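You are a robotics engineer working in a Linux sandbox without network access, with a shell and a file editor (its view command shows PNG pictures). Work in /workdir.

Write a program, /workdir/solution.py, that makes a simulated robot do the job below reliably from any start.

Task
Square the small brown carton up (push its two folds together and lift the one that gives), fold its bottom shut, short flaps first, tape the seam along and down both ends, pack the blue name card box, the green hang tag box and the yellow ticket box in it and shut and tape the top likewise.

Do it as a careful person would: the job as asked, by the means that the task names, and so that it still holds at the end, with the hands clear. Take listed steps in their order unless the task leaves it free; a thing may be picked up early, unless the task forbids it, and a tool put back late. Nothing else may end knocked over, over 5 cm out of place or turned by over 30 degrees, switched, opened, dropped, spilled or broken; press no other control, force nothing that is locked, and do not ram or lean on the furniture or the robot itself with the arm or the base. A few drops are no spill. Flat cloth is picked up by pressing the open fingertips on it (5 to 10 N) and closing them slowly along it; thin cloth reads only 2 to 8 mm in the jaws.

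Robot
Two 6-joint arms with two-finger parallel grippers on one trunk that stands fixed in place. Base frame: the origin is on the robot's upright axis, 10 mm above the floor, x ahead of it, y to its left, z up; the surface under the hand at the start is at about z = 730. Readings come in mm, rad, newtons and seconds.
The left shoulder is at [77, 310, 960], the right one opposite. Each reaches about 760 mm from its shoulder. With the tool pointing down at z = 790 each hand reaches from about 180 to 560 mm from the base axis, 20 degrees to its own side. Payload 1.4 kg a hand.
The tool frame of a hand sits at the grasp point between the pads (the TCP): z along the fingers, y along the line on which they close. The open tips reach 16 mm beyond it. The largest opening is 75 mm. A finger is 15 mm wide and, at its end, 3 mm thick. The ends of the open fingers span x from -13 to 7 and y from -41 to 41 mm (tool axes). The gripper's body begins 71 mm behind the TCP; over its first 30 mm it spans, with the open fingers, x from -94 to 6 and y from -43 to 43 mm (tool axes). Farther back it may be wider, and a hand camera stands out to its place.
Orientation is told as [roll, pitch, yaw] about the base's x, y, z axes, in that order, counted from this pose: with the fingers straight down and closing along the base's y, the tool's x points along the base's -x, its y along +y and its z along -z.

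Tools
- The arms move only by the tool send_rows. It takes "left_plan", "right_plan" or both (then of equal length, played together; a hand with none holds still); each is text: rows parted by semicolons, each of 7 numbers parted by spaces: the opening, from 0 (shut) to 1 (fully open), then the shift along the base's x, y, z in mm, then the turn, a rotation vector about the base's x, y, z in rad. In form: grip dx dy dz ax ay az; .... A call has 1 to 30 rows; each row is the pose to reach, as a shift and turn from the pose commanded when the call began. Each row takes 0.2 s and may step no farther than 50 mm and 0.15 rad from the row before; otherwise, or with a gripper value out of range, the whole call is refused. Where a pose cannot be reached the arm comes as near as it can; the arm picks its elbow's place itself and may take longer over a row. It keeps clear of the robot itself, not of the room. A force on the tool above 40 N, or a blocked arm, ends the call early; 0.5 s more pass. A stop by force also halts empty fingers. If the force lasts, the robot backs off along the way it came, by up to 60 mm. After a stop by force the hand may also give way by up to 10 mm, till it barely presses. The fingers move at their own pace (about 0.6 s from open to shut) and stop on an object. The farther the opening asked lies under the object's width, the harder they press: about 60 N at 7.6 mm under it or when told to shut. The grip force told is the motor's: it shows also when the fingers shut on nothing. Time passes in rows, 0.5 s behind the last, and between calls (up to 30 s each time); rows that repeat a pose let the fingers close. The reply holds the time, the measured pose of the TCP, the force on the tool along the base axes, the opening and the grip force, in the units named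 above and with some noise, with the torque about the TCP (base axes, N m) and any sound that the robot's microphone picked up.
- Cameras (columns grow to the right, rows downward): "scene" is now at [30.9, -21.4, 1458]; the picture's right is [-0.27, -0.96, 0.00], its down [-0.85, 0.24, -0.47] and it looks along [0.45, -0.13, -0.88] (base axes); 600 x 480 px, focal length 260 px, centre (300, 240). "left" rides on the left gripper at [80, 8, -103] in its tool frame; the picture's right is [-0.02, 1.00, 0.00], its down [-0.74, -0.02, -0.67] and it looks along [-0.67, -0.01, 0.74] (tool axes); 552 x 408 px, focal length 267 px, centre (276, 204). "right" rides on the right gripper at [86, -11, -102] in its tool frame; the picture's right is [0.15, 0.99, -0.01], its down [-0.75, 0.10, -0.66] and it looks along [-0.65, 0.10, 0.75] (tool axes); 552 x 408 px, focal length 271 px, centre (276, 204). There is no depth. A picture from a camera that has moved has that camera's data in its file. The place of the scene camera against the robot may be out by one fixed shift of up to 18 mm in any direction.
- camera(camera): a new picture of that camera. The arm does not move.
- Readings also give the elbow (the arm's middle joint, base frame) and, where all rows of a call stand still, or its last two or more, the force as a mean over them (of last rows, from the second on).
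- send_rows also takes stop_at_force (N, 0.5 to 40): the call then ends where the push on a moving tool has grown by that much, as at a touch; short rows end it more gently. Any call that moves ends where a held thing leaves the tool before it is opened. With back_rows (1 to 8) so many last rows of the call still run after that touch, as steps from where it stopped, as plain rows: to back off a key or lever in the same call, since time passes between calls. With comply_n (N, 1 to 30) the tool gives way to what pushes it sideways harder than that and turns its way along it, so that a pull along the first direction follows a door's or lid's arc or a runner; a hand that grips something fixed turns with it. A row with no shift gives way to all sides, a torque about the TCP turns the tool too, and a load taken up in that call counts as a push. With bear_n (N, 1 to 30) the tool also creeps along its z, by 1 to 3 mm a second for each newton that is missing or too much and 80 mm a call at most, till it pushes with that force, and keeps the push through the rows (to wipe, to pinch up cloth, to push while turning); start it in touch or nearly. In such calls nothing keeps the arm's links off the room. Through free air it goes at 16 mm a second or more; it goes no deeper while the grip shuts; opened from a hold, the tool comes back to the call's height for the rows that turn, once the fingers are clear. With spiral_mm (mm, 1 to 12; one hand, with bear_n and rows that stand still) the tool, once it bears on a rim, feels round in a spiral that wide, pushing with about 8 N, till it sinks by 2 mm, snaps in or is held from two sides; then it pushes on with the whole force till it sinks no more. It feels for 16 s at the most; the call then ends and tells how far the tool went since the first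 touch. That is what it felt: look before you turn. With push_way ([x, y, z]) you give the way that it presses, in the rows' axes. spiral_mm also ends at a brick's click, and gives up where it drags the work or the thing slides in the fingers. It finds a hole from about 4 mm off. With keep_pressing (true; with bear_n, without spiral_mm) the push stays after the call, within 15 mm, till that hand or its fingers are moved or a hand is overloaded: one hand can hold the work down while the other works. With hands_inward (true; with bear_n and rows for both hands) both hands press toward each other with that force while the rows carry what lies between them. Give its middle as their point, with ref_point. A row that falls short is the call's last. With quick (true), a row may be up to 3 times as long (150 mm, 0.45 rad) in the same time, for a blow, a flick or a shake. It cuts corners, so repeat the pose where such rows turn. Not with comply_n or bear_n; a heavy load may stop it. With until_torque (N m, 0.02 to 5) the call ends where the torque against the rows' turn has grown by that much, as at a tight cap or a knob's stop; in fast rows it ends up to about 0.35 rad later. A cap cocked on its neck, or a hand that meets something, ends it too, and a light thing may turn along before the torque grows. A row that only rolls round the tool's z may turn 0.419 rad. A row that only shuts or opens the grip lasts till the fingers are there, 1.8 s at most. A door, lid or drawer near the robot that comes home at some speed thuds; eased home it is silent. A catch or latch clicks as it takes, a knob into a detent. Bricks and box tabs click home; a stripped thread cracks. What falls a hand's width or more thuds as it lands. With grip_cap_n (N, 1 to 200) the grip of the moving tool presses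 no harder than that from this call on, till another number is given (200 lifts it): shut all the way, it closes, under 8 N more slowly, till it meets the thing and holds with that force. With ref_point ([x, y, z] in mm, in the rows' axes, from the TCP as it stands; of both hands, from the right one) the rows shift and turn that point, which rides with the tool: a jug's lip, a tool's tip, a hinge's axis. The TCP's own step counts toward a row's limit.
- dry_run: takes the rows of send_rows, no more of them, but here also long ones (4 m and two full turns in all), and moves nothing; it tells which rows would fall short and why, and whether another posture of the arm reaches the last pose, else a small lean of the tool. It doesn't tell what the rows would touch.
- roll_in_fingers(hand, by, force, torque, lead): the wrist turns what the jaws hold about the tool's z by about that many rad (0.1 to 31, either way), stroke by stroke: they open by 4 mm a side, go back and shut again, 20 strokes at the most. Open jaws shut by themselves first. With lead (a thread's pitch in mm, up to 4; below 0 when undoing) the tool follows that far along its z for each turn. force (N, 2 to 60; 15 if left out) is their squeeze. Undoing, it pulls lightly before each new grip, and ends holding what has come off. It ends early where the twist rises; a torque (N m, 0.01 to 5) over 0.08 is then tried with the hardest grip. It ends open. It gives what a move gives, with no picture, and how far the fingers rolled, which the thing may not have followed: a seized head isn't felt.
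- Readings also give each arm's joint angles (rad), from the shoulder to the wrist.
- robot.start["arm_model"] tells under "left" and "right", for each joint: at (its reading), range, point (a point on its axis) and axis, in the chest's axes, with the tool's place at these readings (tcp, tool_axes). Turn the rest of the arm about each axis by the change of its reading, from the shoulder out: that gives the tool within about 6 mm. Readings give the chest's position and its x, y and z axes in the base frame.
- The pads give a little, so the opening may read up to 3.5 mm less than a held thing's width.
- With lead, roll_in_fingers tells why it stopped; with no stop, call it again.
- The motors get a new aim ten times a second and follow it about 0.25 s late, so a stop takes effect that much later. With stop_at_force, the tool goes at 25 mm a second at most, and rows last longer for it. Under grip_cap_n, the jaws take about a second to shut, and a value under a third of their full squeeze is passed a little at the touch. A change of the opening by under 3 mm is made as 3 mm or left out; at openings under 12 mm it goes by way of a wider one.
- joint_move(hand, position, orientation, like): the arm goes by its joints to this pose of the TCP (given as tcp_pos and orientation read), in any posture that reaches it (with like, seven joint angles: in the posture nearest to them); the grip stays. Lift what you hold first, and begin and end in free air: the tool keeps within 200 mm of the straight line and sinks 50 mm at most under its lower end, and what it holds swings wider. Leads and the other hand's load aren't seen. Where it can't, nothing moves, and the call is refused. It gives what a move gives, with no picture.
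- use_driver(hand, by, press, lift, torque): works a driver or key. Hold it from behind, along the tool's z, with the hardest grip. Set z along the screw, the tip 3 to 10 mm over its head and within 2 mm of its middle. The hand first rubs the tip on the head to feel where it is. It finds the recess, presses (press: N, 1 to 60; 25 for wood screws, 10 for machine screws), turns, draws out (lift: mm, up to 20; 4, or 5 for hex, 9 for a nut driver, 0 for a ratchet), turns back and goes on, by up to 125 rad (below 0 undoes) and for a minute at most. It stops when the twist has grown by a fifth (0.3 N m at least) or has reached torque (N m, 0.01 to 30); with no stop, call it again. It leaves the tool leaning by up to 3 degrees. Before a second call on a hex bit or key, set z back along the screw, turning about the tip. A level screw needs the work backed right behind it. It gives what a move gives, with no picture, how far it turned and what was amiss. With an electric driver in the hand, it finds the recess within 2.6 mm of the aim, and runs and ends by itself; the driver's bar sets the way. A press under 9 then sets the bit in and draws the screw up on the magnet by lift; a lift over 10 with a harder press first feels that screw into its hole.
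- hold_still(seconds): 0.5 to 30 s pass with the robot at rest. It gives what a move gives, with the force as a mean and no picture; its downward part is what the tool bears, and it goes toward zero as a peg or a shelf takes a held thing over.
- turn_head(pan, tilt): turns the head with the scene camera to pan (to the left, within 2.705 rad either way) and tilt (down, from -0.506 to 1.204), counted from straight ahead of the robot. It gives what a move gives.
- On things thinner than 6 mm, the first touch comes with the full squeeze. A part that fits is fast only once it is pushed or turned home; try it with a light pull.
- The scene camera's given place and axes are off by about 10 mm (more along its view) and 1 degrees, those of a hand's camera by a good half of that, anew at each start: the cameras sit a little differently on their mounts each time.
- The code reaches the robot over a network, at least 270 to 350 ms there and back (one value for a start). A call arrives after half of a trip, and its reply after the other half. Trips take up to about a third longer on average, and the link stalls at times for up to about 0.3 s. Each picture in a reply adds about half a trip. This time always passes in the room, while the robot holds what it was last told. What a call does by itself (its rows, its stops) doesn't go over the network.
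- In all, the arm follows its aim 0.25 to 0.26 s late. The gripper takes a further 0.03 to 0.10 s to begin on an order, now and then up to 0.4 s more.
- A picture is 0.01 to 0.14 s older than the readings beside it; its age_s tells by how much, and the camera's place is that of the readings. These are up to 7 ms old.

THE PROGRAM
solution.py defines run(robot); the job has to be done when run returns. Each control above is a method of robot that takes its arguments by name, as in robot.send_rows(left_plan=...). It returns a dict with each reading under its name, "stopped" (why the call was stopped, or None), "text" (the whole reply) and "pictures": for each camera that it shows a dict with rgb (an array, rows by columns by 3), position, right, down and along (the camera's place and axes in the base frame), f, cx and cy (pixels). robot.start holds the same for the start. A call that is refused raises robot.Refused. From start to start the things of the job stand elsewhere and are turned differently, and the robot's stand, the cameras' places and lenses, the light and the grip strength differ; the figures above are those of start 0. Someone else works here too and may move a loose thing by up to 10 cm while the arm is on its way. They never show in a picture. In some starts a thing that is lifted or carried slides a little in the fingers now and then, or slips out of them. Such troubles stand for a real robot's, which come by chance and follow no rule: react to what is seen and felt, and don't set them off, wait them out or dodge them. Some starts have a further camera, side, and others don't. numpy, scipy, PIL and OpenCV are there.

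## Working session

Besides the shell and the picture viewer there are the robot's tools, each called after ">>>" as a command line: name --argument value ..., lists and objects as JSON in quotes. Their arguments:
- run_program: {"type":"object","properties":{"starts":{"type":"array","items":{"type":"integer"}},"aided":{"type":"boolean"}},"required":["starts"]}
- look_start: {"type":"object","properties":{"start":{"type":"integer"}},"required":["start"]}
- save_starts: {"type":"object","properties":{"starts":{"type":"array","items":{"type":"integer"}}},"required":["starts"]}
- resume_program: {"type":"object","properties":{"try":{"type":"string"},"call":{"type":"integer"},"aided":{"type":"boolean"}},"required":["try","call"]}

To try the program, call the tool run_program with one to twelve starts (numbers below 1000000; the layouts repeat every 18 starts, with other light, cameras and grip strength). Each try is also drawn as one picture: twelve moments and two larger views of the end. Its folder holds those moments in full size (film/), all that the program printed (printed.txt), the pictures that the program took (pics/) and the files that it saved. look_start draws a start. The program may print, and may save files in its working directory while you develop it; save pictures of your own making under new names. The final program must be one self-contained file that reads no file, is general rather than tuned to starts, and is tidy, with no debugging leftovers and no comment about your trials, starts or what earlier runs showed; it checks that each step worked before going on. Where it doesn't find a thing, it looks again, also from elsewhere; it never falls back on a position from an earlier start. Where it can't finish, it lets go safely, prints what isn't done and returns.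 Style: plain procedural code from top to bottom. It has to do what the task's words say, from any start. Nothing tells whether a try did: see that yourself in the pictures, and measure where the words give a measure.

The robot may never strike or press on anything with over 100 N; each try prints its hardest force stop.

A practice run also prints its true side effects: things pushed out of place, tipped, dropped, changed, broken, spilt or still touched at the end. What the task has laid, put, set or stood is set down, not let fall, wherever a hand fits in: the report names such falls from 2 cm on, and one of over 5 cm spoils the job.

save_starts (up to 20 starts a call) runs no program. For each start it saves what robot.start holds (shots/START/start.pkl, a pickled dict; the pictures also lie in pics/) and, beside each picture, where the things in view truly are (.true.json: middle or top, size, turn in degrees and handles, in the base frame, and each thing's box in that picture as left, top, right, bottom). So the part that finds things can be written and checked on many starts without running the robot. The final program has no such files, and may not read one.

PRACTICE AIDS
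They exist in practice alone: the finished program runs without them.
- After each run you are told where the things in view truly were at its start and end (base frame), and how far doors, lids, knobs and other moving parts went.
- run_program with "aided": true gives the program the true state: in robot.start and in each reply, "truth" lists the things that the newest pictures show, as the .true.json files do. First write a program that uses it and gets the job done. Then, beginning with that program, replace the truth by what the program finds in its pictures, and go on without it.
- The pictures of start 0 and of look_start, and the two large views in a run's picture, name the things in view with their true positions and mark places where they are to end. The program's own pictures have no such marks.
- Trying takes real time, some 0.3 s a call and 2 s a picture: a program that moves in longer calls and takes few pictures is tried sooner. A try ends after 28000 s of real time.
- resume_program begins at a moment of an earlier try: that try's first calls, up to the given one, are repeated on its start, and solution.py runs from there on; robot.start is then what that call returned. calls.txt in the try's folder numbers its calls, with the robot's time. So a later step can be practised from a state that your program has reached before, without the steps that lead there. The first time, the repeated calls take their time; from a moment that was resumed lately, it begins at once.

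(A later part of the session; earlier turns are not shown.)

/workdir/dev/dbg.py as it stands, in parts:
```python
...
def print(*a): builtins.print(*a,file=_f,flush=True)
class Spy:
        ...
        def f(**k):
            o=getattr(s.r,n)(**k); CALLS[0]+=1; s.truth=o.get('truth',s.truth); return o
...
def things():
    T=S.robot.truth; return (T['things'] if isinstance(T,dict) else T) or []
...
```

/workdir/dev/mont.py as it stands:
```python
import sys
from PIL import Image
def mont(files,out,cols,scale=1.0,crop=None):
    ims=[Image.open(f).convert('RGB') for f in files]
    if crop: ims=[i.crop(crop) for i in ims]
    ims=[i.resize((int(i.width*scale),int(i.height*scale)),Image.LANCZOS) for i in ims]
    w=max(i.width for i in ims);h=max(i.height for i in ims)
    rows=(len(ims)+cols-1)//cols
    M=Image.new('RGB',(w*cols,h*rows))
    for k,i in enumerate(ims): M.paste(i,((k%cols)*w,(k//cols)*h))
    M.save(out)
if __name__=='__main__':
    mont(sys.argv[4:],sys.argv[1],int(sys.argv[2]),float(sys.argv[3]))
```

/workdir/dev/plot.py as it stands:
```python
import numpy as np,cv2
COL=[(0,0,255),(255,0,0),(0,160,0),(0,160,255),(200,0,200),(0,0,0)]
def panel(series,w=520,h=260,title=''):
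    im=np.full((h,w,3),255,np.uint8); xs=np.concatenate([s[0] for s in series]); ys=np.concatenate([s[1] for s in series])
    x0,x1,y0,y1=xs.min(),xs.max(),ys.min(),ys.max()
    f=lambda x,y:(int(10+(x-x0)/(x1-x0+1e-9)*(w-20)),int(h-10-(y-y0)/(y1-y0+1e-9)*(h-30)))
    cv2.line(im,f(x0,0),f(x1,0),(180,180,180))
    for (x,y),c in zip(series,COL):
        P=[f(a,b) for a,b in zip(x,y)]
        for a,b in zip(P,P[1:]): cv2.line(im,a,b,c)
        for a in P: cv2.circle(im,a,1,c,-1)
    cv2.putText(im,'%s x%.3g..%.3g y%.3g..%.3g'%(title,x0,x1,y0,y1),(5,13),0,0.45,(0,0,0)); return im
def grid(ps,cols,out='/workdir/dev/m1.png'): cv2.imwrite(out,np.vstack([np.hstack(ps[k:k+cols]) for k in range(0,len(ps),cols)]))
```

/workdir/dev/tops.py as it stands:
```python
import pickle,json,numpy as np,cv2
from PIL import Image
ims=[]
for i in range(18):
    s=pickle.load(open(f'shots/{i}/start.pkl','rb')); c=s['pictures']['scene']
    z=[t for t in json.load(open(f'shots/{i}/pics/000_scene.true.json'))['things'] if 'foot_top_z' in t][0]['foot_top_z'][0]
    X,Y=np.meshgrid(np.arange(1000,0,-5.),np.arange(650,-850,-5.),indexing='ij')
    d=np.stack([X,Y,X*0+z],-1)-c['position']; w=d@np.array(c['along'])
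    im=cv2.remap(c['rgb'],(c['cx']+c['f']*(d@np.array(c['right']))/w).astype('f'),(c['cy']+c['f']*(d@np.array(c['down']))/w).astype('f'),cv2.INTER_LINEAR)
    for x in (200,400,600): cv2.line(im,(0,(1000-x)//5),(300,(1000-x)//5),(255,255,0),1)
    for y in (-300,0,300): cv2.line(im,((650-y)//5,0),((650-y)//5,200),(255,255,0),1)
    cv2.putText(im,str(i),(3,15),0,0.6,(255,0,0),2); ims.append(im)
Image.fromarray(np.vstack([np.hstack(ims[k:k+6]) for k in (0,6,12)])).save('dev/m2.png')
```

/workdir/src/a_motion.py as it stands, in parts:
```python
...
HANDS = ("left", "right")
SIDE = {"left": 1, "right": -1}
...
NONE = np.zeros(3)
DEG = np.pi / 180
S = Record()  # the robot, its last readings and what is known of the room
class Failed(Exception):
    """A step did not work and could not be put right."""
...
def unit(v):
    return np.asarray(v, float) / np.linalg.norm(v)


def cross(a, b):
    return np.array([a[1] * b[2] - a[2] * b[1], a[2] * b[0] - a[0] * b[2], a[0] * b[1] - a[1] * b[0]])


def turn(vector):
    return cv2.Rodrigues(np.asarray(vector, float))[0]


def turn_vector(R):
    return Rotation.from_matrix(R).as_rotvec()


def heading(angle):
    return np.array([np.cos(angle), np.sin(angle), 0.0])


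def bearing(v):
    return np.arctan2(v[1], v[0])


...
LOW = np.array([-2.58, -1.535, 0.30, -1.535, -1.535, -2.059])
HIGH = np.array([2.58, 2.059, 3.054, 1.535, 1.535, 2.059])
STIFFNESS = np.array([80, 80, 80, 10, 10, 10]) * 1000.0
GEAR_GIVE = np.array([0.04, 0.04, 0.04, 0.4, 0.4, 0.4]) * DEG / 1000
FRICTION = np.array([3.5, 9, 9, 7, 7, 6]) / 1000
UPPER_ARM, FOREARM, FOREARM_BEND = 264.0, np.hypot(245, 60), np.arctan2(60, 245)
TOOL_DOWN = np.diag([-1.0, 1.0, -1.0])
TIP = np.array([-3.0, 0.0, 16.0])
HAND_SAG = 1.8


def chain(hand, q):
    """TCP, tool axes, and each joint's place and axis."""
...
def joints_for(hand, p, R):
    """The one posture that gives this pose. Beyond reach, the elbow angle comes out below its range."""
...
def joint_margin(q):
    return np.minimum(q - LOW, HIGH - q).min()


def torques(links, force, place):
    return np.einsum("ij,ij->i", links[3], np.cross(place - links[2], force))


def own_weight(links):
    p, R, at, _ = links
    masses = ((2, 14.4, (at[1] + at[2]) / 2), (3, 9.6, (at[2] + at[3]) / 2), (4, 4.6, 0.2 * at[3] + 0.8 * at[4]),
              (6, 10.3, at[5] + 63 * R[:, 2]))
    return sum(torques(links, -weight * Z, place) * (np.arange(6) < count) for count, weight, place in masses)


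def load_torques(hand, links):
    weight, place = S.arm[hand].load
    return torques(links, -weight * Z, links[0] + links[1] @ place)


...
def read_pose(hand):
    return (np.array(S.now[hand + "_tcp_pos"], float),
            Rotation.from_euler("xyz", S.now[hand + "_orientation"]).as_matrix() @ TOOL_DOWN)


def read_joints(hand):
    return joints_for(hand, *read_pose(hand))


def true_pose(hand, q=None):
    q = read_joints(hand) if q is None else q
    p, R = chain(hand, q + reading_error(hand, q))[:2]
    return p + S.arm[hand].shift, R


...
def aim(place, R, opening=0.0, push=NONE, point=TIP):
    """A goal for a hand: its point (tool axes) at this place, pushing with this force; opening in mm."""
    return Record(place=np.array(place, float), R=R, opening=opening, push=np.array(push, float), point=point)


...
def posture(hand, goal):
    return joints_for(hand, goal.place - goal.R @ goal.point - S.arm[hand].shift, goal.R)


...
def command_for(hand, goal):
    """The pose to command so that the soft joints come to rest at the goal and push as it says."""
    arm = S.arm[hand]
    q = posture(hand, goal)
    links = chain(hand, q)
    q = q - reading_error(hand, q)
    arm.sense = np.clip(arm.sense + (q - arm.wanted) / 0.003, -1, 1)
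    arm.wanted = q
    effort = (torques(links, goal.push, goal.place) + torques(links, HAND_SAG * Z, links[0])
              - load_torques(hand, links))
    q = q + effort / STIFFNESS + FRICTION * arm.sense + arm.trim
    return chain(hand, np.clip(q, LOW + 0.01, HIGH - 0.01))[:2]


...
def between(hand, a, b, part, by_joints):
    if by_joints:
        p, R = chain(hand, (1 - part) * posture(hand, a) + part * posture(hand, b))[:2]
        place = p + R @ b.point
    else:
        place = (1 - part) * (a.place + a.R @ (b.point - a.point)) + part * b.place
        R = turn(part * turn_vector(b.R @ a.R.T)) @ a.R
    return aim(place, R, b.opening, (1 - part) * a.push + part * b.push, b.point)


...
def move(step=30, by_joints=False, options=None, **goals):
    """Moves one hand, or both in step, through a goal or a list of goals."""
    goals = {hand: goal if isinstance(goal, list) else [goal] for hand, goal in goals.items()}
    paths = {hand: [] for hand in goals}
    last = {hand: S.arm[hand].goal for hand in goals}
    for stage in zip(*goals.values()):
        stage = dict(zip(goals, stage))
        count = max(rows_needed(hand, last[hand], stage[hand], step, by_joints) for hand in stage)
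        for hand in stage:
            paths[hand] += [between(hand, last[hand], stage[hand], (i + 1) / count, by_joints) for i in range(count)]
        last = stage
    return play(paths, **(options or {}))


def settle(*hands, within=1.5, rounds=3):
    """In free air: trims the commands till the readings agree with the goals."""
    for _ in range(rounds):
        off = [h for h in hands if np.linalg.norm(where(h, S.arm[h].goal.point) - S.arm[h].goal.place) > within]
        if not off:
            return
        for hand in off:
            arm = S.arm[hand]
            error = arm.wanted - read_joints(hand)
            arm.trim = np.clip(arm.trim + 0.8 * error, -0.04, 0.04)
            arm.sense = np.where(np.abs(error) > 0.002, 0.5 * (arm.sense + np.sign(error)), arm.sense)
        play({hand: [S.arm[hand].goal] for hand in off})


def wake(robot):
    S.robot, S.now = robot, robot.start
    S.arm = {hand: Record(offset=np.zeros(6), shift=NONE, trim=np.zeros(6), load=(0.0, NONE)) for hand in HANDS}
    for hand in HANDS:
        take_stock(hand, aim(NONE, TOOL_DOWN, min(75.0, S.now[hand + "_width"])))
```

View /workdir/dev/m1.png

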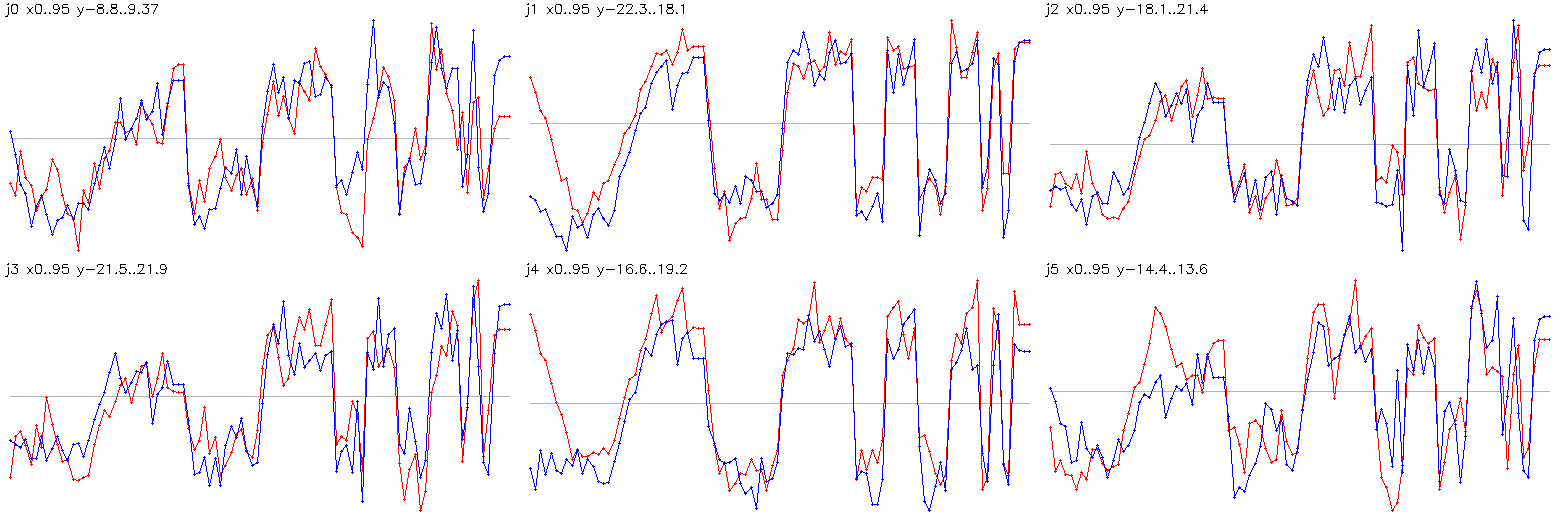

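```bash
cd /workdir; python3 - <<'E'
import sys,pickle; sys.path.insert(0,'dev'); sys.path.insert(0,'src')
from a_motion import *
np.set_printoptions(precision=2,suppress=True,linewidth=170)
L=pickle.load(open('runs/016_start10/log.pkl','rb')); sg=np.array([1,-1,1,-1,1,1]); d=np.array([l[0] for l in L]); n=np.array([l[1] for l in L])
cum=np.zeros(len(d))
for i in range(len(d)): cum[i]=d[i]+(cum[i-1] if d[i]*cum[i-1]>0 else 0)
ok=np.abs(cum)>0.032
for k,h in ((2,'left'),(3,'right')):
    a=np.array([l[k] for l in L]); e=(a[:,6:12]-a[:,:6])*1000
    B=np.c_[-np.sign(d),np.ones(len(d))]; x=np.linalg.lstsq(B[ok],e[ok],rcond=None)[0]; r=e-B@x
    print(h,'fric',x[0],'bias',x[1]*sg,'sd',r[ok].std(0))
    Lk=chain(h,a[40,:6]*sg); print(' model bias',torques(Lk,-1.8*Z,Lk[0])/STIFFNESS*1000,'own',own_weight(Lk)/1000)
    for dd,nn in sorted(set(zip(np.abs(d[ok]),n[ok]))):
        m=ok&(np.abs(d)==dd)&(n==nn); print('   ',dd,nn,(-e[m]+x[1]).T@np.sign(d[m])/m.sum())
    C=[]
    for i in range(len(a)):
        q=a[i,:6]*sg; A=chain(h,q); Bq=chain(h,q+r[i]*sg/1000); C.append(np.r_[Bq[0]-A[0],turn_vector(Bq[1]@A[1].T)*1000])
    C=np.array(C); print(' cart sd',C[ok].std(0)); m=ok[1:]&ok[:-1]
    print(' autocorr',(C[1:][m]*C[:-1][m]).mean(0)/C[ok].var(0)); print(np.corrcoef(C[ok].T))
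E
```

```text
left fric [ 3.55 12.55  9.65 10.01 11.08  6.35] bias [-0.35  0.55  1.74  0.71  1.57 -0.61] sd [2.41 2.85 4.02 5.25 2.72 3.55]
 model bias [ 0.    6.54  5.25  4.26 15.72  4.17] own [0.   6.43 4.62 0.49 0.34 0.  ]
    0.003 1 [ 3.76 13.18 10.32  8.85 10.77  4.91]
    0.012 1 [ 3.45 13.1  10.17 10.06 11.26  6.86]
    0.04 1 [ 3.16 12.41 10.03 12.28 10.62  6.18]
    0.04 4 [ 4.82 11.53  8.05  7.81 10.45  7.85]
    0.12 2 [ 2.05 12.11 10.29 13.46 12.74  3.79]
    0.12 12 [ 2.42 11.23  7.53  9.48 12.59  6.07]
 cart sd [0.57 0.66 0.71 2.16 2.86 2.17]
 autocorr [0.29 0.48 0.47 0.12 0.45 0.25]
[[ 1.    0.14  0.03  0.16 -0.14 -0.2 ]
 [ 0.14  1.    0.02 -0.02 -0.1  -0.07]
 [ 0.03  0.02  1.    0.19  0.18 -0.17]
 [ 0.16 -0.02  0.19  1.    0.    0.11]
 [-0.14 -0.1   0.18  0.    1.    0.36]
 [-0.2  -0.07 -0.17  0.11  0.36  1.  ]]
right fric [ 4.15 12.34 10.07  9.76 10.46  5.92] bias [ 0.19  1.72  1.53  0.84 -1.07 -0.54] sd [2.04 3.04 4.04 4.98 2.61 3.56]
 model bias [  0.     6.43   5.25   3.78 -20.27  -5.49] own [ 0.    6.33  4.67  0.49 -0.42 -0.  ]
    0.003 1 [ 4.12 12.75  7.19  6.   10.51  4.81]
    0.012 1 [ 4.24 11.98  9.59  9.94 10.29  6.44]
    0.04 1 [ 4.5  11.92 10.64 11.1   9.74  7.62]
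    0.04 4 [ 3.68 12.89 11.82 10.93 11.85  4.36]
    0.12 2 [ 2.82 10.13 10.94  9.15  9.98  3.02]
    0.12 12 [ 5.32 15.12 13.78 13.05  9.85  8.73]
 cart sd [0.56 0.52 0.71 2.1  2.79 2.03]
 autocorr [ 0.2   0.29  0.24  0.08  0.15 -0.  ]
[[ 1.    0.08  0.44 -0.15 -0.19  0.03]
 [ 0.08  1.    0.06 -0.23 -0.22 -0.02]
 [ 0.44  0.06  1.    0.11 -0.38  0.02]
 [-0.15 -0.23  0.11  1.   -0.05  0.17]
 [-0.19 -0.22 -0.38 -0.05  1.    0.05]
 [ 0.03 -0.02  0.02  0.17  0.05  1.  ]]
```

```bash
cd /workdir; cat > dev/fit5.py <<'E'
import sys,pickle; sys.path.insert(0,'dev'); sys.path.insert(0,'src')
from a_motion import *
from plot import *
np.set_printoptions(precision=2,suppress=True,linewidth=170)
P=[[] for j in range(6)]
for run in ('runs/008_start12','runs/008_start30'):
  s,D=pickle.load(open(run+'/log.pkl','rb'))
  for h in HANDS:
    Q=[];C=[];G=[];W=[]
    for d in D[1:]:
        S.now=d; q=read_joints(h); Q.append(q); C.append(joints_for(h,*d['cmd'][h])); L=chain(h,q); G.append(own_weight(L)); W.append(torques(L,-Z,L[0]))
    Q,C,G,W=map(np.array,(Q,C,G,W)); dq=np.diff(Q,axis=0,prepend=Q[:1]); e=(Q-C-1.8*W/STIFFNESS)*1000; T=np.abs(G+1.8*W)/1000
    o=[]
    for j in range(6):
        m=np.abs(dq[:,j])>0.01; f=-e[m,j]*np.sign(dq[m,j]); A=np.c_[np.ones(m.sum()),T[m,j]]; x=np.linalg.lstsq(A,f,rcond=None)[0]
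        o.append('%.1f+%.1fT(%.1f)'%(*x,(f-A@x).std())); k=np.argsort(T[m,j]); P[j].append((T[m,j][k],f[k]))
    print(h,*o)
E
python3 dev/fit5.py
```

```text
left 2.9+0.0T(3.5) 1.8+1.3T(4.7) -2.9+2.1T(4.5) 0.6+5.4T(9.4) 6.5+0.3T(4.5) 8.9+-12.2T(6.3)
right 5.1+0.0T(3.7) 5.0+0.7T(5.3) 3.0+1.2T(6.2) 7.5+-0.6T(9.4) 9.2+2.9T(5.5) 6.7+-11.9T(6.7)
left 2.3+0.0T(4.3) -0.3+1.5T(5.0) 5.1+0.6T(5.3) 11.4+-2.9T(9.0) 3.5+4.3T(4.6) 5.9+-17.6T(7.2)
right 3.5+0.0T(3.9) 4.4+0.6T(5.2) -0.8+1.7T(6.5) 4.3+0.6T(9.5) 6.2+4.4T(5.2) 6.0+-35.4T(6.0)
```

```bash
cd /workdir
python3 - <<'E'
import re
s=open('src/a_motion.py').read()
s=s.replace("FRICTION = np.array([3.5, 9, 9, 7, 7, 6]) / 1000\n","FRICTION = np.array([3.7, 3.7, 3.7, 7.5, 7, 6]) / 1000\nLOAD_FRICTION = np.array([0, 1.2, 1.2, 1.5, 5, 0]) / 1e6\n")
s=s.replace("HAND_SAG = 1.8\n","")
s=s.replace("""    effort = (torques(links, goal.push, goal.place) + torques(links, HAND_SAG * Z, links[0])
              - load_torques(hand, links))
    q = q + effort / STIFFNESS + FRICTION * arm.sense + arm.trim
""","""    effort = torques(links, goal.push, goal.place) - load_torques(hand, links)
    friction = FRICTION + LOAD_FRICTION * np.abs(effort - own_weight(links))
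    q = q + effort / STIFFNESS + friction * arm.sense + arm.trim
""")
s=s.replace("arm.trim + 0.8 * error","arm.trim + 0.6 * error")
s=s.replace("""    last = {hand: S.arm[hand].goal for hand in goals}
""","""    last = {hand: S.arm[hand].goal for hand in goals}
    for hand in goals if by_joints else ():
        S.arm[hand].trim = np.zeros(6)
""")
open('src/a_motion.py','w').write(s)
E
python3 - <<'E'
from PIL import Image
import glob
fs=['runs/014_start30/pics/036_left.png','runs/014_start30/pics/071_left.png']+sorted(glob.glob('runs/005_start2/pics/0[34]*.png'))+['runs/012_start4/film/09_58s.png']
import sys; sys.path.insert(0,'dev')
from mont import mont
print(fs); mont(fs,'dev/m1.png',3,0.85)
E
```

```text
['runs/014_start30/pics/036_left.png', 'runs/014_start30/pics/071_left.png', 'runs/005_start2/pics/030_right.png', 'runs/005_start2/pics/036_left.png', 'runs/005_start2/pics/038_left.png', 'runs/005_start2/pics/041_left.png', 'runs/005_start2/pics/045_left.png', 'runs/005_start2/pics/046_right.png', 'runs/012_start4/film/09_58s.png']
```

View /workdir/dev/m1.png

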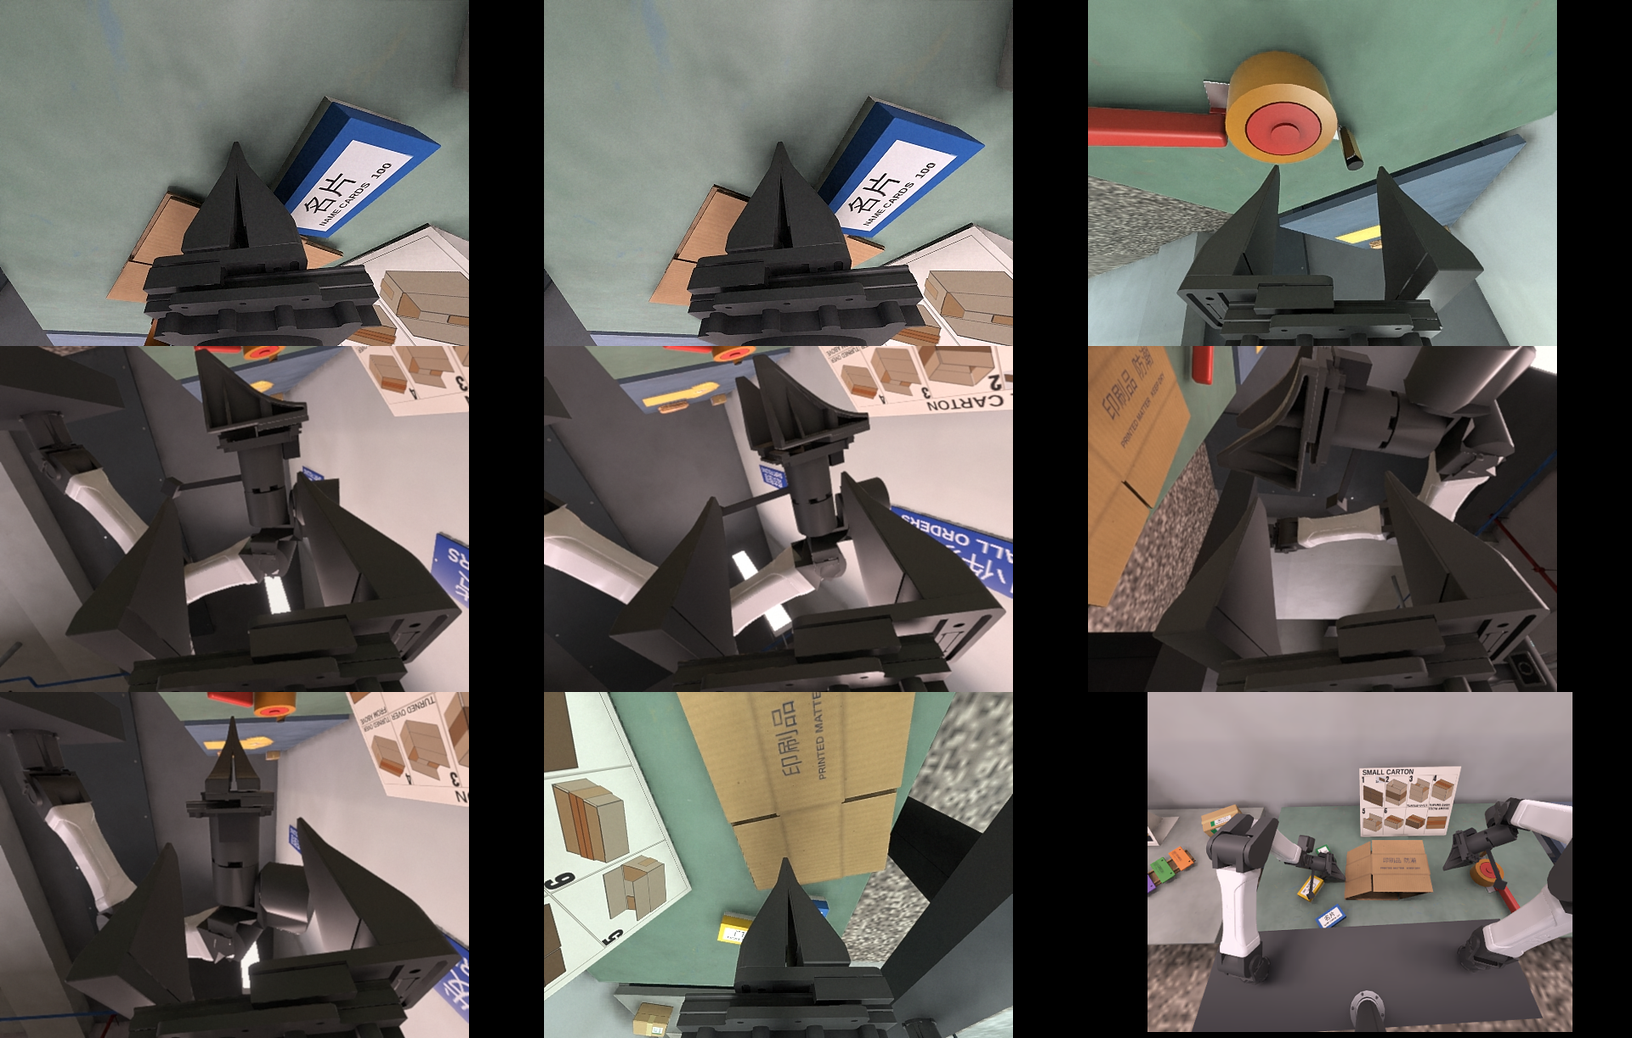

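```bash
cd /workdir; cat > src/b_room.py <<'E'

# ---------------------------------------------------------------- keeping clear

# Balls (x, y, z, radius) that cover one finger, less half the opening in y, and the gripper's body.
FINGER = np.array([[-3, 1, 11, 5], [-8, 2, -6, 11], [-14, 6, -30, 18], [-12, 12, -56, 20], [-45, 8, -52, 20],
                   [-78, 6, -60, 16]], float)
GRIPPER = np.array([[-16, 22, -84, 23], [-16, -22, -84, 23], [-72, 22, -84, 23], [-72, -22, -84, 23],
                    [-44, 0, -115, 32], [-44, 0, -150, 32], [-44, 0, -185, 33]], float)


def balls(hand, q, opening):
    """The arm as balls; the first two are the fingertips."""
    p, R, at, axes = chain(hand, q)
    one = FINGER + [0, opening / 2, 0, 0]
    lens = S.camera[hand].place
    stalk = [np.r_[lens + part * ([-15, 0, -130] - lens), r] for part, r in ((0, 18), (0.3, 10), (0.55, 10), (0.8, 10))]
    tool = np.vstack([np.stack([one, one * [1, -1, 1, 1]], 1).reshape(-1, 4), GRIPPER, stalk])
    forearm = at[2] + 60 * turn(-(np.pi / 2 - FOREARM_BEND) * axes[1]) @ unit(at[3] - at[2])
    arm = [np.r_[at[4] + 55 * axes[4], 38], np.r_[(at[3] + at[4]) / 2 + 30 * axes[4], 35], np.r_[at[2], 52]]
    arm += [np.r_[place, 36] for place in np.linspace(forearm, at[3], 7)]
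    arm += [np.r_[place, 42] for place in np.linspace(at[1], at[2], 6)]
    return np.vstack([np.c_[p + tool[:, :3] @ R.T, tool[:, 3]], arm]) + np.r_[S.arm[hand].shift, 0]


def block(middle, R, size):
    return Record(middle=np.asarray(middle, float), R=R, half=np.asarray(size, float) / 2)


def distances(points, solid):
    d = np.abs((points - solid.middle) @ solid.R) - solid.half
    return np.linalg.norm(np.maximum(d, 0), axis=-1) + np.minimum(d.max(-1), 0)


def gap_to(shape, solids):
    return min([(distances(shape[:, :3], solid) - shape[:, 3]).min() for solid in solids], default=1000)


def gap_between(a, b):
    return (np.linalg.norm(a[:, None, :3] - b[:, :3], axis=2) - a[:, None, 3] - b[:, 3]).min()


def other(hand):
    return HANDS[hand == "left"]


def shape_at(hand, goal):
    return balls(hand, posture(hand, goal), goal.opening)


def clearance(hand, q, opening, solids, other_arm):
    shape = balls(hand, q, opening)
    carried = S.arm[hand].carried
    if len(carried):
        p, R = chain(hand, q)[:2]
        shape = np.vstack([shape, np.c_[p + S.arm[hand].shift + carried[:, :3] @ R.T, carried[:, 3]]])
    return min((shape[:, 2] - shape[:, 3]).min() - S.table, gap_to(shape, solids), gap_between(shape, other_arm))


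def obstacles():
    return [solid for solids in S.things.values() for solid in solids]


def goal_at(hand, q, opening):
    p, R = chain(hand, q)[:2]
    return aim(p + S.arm[hand].shift + R @ TIP, R, opening)


def route(hand, goal, wanted=25):
    """Postures by way of which the arm swings to the goal clear of everything known."""
    a, b = posture(hand, S.arm[hand].goal), posture(hand, goal)
    solids, other_arm = obstacles(), shape_at(other(hand), S.arm[other(hand)].goal)
    at_ends = [clearance(hand, q, goal.opening, solids, other_arm) for q in (a, b)]

    def lack(stops, worst):
        found = 0
        for q0, q1 in zip(stops, stops[1:]):
            for q in np.linspace(q0, q1, 2 + int(np.abs((q1 - q0) * [12, 12, 10, 7, 6, 5]).max()))[1:]:
                need = min(wanted, *(gap - 3 + 40 * np.abs(q - end).max() for gap, end in zip(at_ends, (a, b))))
                found = max(found, need - clearance(hand, q, goal.opening, solids, other_arm))
                if found >= worst:
                    return found
        return found

    best, least = [], lack([a, b], 1000)
    chance = np.random.default_rng(0)
    for attempt in range(150):
        if least <= 0:
            break
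        raised = np.array([0, -0.25, -0.1, 0, 0, 0]) * chance.uniform(0.3, 1.8)
        vias = [np.clip(a + part * (b - a) + raised + chance.normal(0, 0.05 + attempt / 300, 6), LOW + 0.15, HIGH - 0.15)
                for part in ([0.5] if attempt % 2 == 0 else [0.15, 0.85])]
        found = lack([a, *vias, b], least)
        if found < least:
            best, least = vias, found
    if least > wanted:
        raise Failed(f"the {hand} arm finds no free way")
    return [goal_at(hand, q, goal.opening) for q in best] + [goal]


def travel(step=36, **goals):
    """Swings the hands to their goals, one after the other."""
    for hand, goal in goals.items():
        for attempt in range(3):
            if move(step, by_joints=True, **{hand: route(hand, goal)}):
                break
        else:
            raise Failed(f"the {hand} arm is held up on its way")


def parked(hand):
    return goal_at(hand, np.array([0.75 * SIDE[hand], -0.2, 1.75, 1.2, 0, 0]), S.arm[hand].goal.opening)


def park(*hands):
    travel(**{hand: parked(hand) for hand in hands})


# ---------------------------------------------------------------- cameras

def picture_axes(picture):
    u, _, v = np.linalg.svd(np.column_stack([picture["right"], picture["down"], picture["along"]]))
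    return u @ v


def learn_cameras():
    """Where each hand camera is said to sit on its tool. Each camera has an error, found by calibration."""
    S.camera = {"scene": Record(error=np.zeros(6))}
    for hand in HANDS:
        picture, (p, R) = S.now["pictures"][hand], read_pose(hand)
        S.camera[hand] = Record(place=R.T @ (picture["position"] - p), axes=R.T @ picture_axes(picture),
                                error=np.zeros(6))


def look(name):
    picture = S.robot.camera(camera=name)["pictures"][name]
    view = Record(name=name, rgb=np.asarray(picture["rgb"], np.float32), f=picture["f"],
                  centre=np.array([picture["cx"], picture["cy"]]) - 0.5,
                  told=(np.array(picture["position"], float), picture_axes(picture)),
                  joints=read_joints(name) if name in HANDS else None,
                  arms=[balls(h, read_joints(h) + S.arm[h].offset, S.now[h + "_width"]) for h in HANDS])
    return located(view)


def located(view):
    """Gives the view its camera's place and axes by the present calibration."""
    camera = S.camera[view.name]
    if view.name in HANDS:
        p, R = true_pose(view.name, view.joints)
        place, axes = p + R @ camera.place, R @ camera.axes
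    else:
        place, axes = view.told
    view.place, view.axes = place + axes @ camera.error[:3], axes @ turn(camera.error[3:])
    return view


def project(view, points):
    d = (points - view.place) @ view.axes
    return view.centre + view.f * d[..., :2] / np.maximum(d[..., 2:], 1)


def sample(image, pixels):
    """Values of an image at a 2-D array of pixel positions."""
    return cv2.remap(image, np.ascontiguousarray(pixels, np.float32), None, cv2.INTER_LINEAR,
                     borderMode=cv2.BORDER_REPLICATE)


def viewpoints(hand, target, count, distances_=(270, 340), least_slope=42 * DEG):
    """Goals, as unlike each other as may be, from which the hand's camera looks down on the target."""
    sight = unit([-0.38, 0, 0.92])
    azimuth = bearing(target - [60, 300 * SIDE[hand], 0])
    solids, other_arm = obstacles(), shape_at(other(hand), S.arm[other(hand)].goal)
    found = []
    for pitch in np.arange(25, 120, 15) * DEG:
        for lean in np.arange(-60, 61, 20) * DEG:
            for roll in np.arange(-100, 101, 25) * DEG:
                R = chain(hand, [azimuth, 0, np.pi / 2, pitch, lean, roll])[1]
                for distance in distances_ if (R @ sight)[2] < -np.sin(least_slope) else ():
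                    q = posture(hand, aim(target - distance * R @ sight, R, point=S.camera[hand].place))
                    if joint_margin(q) > 0.12 and clearance(hand, q, 0, solids, other_arm) > 45:
                        found.append(q)
    if not found:
        return []
    found = np.array(found)
    chosen = [found[np.argmin(np.linalg.norm(found - found.mean(0), axis=1))]]
    while len(chosen) < min(count, len(found)):
        apart = np.linalg.norm((found[:, None] - chosen) * [1, 1, 1, 1, 1.3, 0.6], axis=2).min(1)
        chosen.append(found[apart.argmax()])
    return [goal_at(hand, q, 0) for q in sorted(chosen, key=lambda q: q[5] + 0.5 * q[4])]

E
python3 - <<'E'
s=open('/workdir/src/a_motion.py').read()
s=s.replace("""    S.arm = {hand: Record(offset=np.zeros(6), shift=NONE, trim=np.zeros(6), load=(0.0, NONE)) for hand in HANDS}
""","""    S.arm = {hand: Record(offset=np.zeros(6), shift=NONE, trim=np.zeros(6), load=(0.0, NONE), carried=[])
             for hand in HANDS}
""").replace("        place = p + R @ b.point\n","        place = p + S.arm[hand].shift + R @ b.point\n")
open('/workdir/src/a_motion.py','w').write(s)
E
python3 dev/tops.py
```

```text
(no output)
```

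View /workdir/dev/m2.png

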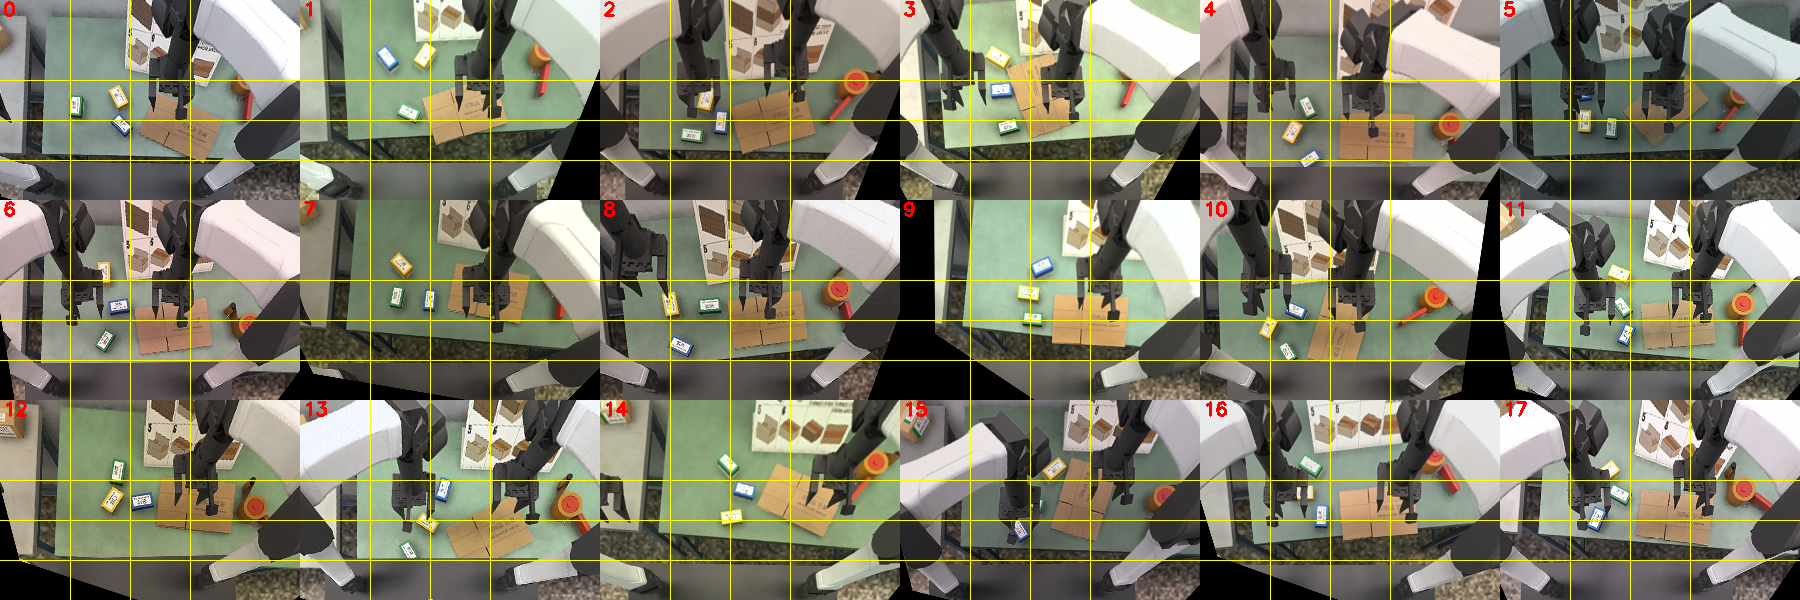

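```bash
cd /workdir; cat > dev/off.py <<'E'
"""offline helper: loads src parts into one namespace"""
import glob,pickle,json,sys
for f in sorted(glob.glob('/workdir/src/[a-y]_*.py')): exec(compile(open(f).read(),f,'exec'))
np.set_printoptions(precision=2,suppress=True,linewidth=200)
class Fake:
    def __init__(s,st): s.start=st
    def camera(s,camera): return s.start
def load_start(i):
    st=pickle.load(open(f'/workdir/shots/{i}/start.pkl','rb')); wake(Fake(st)); learn_cameras(); S.table=740; S.things={}
    T={}
    for f in glob.glob(f'/workdir/shots/{i}/pics/*.true.json'):
        for t in json.load(open(f))['things']: T[t['name']]=t
    return T
def tile(ims,cols,out='/workdir/dev/m1.png',scale=1):
    ims=[cv2.resize(np.clip(i,0,255).astype(np.uint8),None,fx=scale,fy=scale,interpolation=cv2.INTER_AREA if scale<1 else cv2.INTER_CUBIC) for i in ims]
    ims=[i if i.ndim==3 else np.dstack([i]*3) for i in ims]
    h=max(i.shape[0] for i in ims); w=max(i.shape[1] for i in ims); M=np.zeros((h*((len(ims)+cols-1)//cols),w*cols,3),np.uint8)
    for k,i in enumerate(ims): M[k//cols*h:k//cols*h+i.shape[0],k%cols*w:k%cols*w+i.shape[1]]=i
    cv2.imwrite(out,M[...,::-1])
E
cat > dev/t1.py <<'E'
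exec(open('/workdir/dev/off.py').read())
ims=[]
for i in range(18):
    T=load_start(i); v=look('scene'); z=T['blue name card box']['foot_top_z'][0]
    def col(P): return np.median(sample(v.rgb,project(v,np.array(P,float))[None])[0],0)
    pl=col([[x,y,866] for x in (90,110,130) for y in (-120,-80,60,100)]); ch=lambda c: '%5.2f %5.2f %3d|'%(np.log(c[0]/c[1]*pl[1]/pl[0]),np.log(c[2]/c[1]*pl[1]/pl[2]),c[1])
    o=['%2d'%i,str(pl.astype(int)),'tab',ch(col([[x,y,z] for x in range(400,700,30) for y in range(200,340,20)]))]
    o+=['car',ch(col([t['centre'] for n,t in T.items() if 'flap' in n]))]
    for n in ('blue name card box','green hang tag box','yellow ticket box'):
        t=T[n]; u=heading(t['yaw']*DEG); w=cross(Z,u); c=np.array(t['centre'])+Z*t['size'][2]/2
        o+=[n[0],ch(col([c+a*(t['size'][0]/2-6)*u+b*w for a in (1,-1) for b in (-15,0,15)]))]
    print(*o)
    if i in (0,2,11,15):
        im=cv2.resize(v.rgb,None,fx=1.3,fy=1.3)
        for b in np.vstack(v.arms):
            cv2.circle(im,tuple((project(v,b[:3])*1.3).astype(int)),int(1.3*b[3]*v.f/((b[:3]-v.place)@v.axes[:,2])),(255,0,0))
        ims.append(im)
tile(ims,2)
E
python3 dev/t1.py
```

```text
 0 [90 91 96] tab -0.13 -0.12 154| car  0.23 -0.32 133| b -0.15  0.05 161| g -0.35 -0.30 171| y -0.03 -0.16 205|
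 1 [108 112 105] tab -0.14 -0.13 173| car  0.22 -0.28 168| b -0.14  0.18 158| g -0.02 -0.02 196| y  0.06 -0.40 243|
 2 [78 70 68] tab -0.17 -0.13 115| car  0.18 -0.40 114| b -0.21  0.12  85| g -0.53 -0.43 129| y -0.06 -0.05 138|
 3 [104 101  93] tab -0.14 -0.14 197| car  0.18 -0.32 158| b -0.15  0.06 204| g -0.07 -0.05 195| y -0.03 -0.44 252|
 4 [87 78 78] tab -0.03 -0.03  63| car  0.21 -0.35 125| b -0.22  0.27 108| g -0.16 -0.10 135| y  0.02 -0.20 120|
 5 [60 63 65] tab -0.01 -0.00  40| car  0.12 -0.18  73| b -0.28  0.31  44| g -0.53 -0.35  82| y  0.17 -0.81 151|
 6 [89 79 83] tab -0.01 -0.06  47| car  0.21 -0.26 126| b -0.12 -0.01 194| g -0.22 -0.14 171| y  0.06 -0.74 195|
 7 [74 70 65] tab -0.20 -0.15 124| car -0.01 -0.01  60| b -0.29  0.29 105| g -0.19 -0.14 151| y  0.19 -1.15 162|
 8 [85 80 78] tab -0.16 -0.15 133| car  0.19 -0.39 126| b -0.40  0.53  59| g -0.57 -0.38 112| y -0.03 -0.15 155|
 9 [109 107  99] tab -0.19 -0.08 197| car  0.23 -0.38 168| b -0.25  0.17 138| g -0.17 -0.11 144| y -0.16 -0.11 157|
10 [97 92 88] tab -0.21 -0.10 113| car  0.16 -0.19 103| b -0.26  0.15 136| g -0.42 -0.31 131| y  0.10 -0.68 179|
11 [95 95 97] tab  0.01 -0.02 101| car  0.04 -0.29 146| b -0.13 -0.13 124| g -0.15 -0.19 150| y -0.15 -0.20 182|
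12 [84 79 72] tab -0.21 -0.22 146| car  0.05 -0.39  90| b -0.22 -0.14  96| g -0.19 -0.20 109| y -0.07 -0.33 107|
13 [94 91 91] tab -0.18 -0.17 187| car  0.17 -0.40 135| b -0.10 -0.05 195| g -0.19 -0.14 117| y -0.10 -0.27 112|
14 [106 104  91] tab -0.17 -0.16 165| car  0.19 -0.29 168| b -0.11  0.00 198| g -0.20 -0.18 166| y -0.07 -0.25 199|
15 [70 66 71] tab -0.14 -0.14 115| car  0.21 -0.30 108| b -0.05 -0.02 145| g -0.12 -0.13  46| y  0.09 -0.63 182|
16 [102  99  98] tab -0.01 -0.03  55| car  0.22 -0.28 136| b -0.27  0.25 163| g -0.44 -0.33 142| y  0.01 -0.28 134|
17 [101  96 100] tab -0.01 -0.01  79| car  0.16 -0.30 150| b -0.34  0.38 117| g -0.07 -0.07 192| y -0.08 -0.10 123|
```

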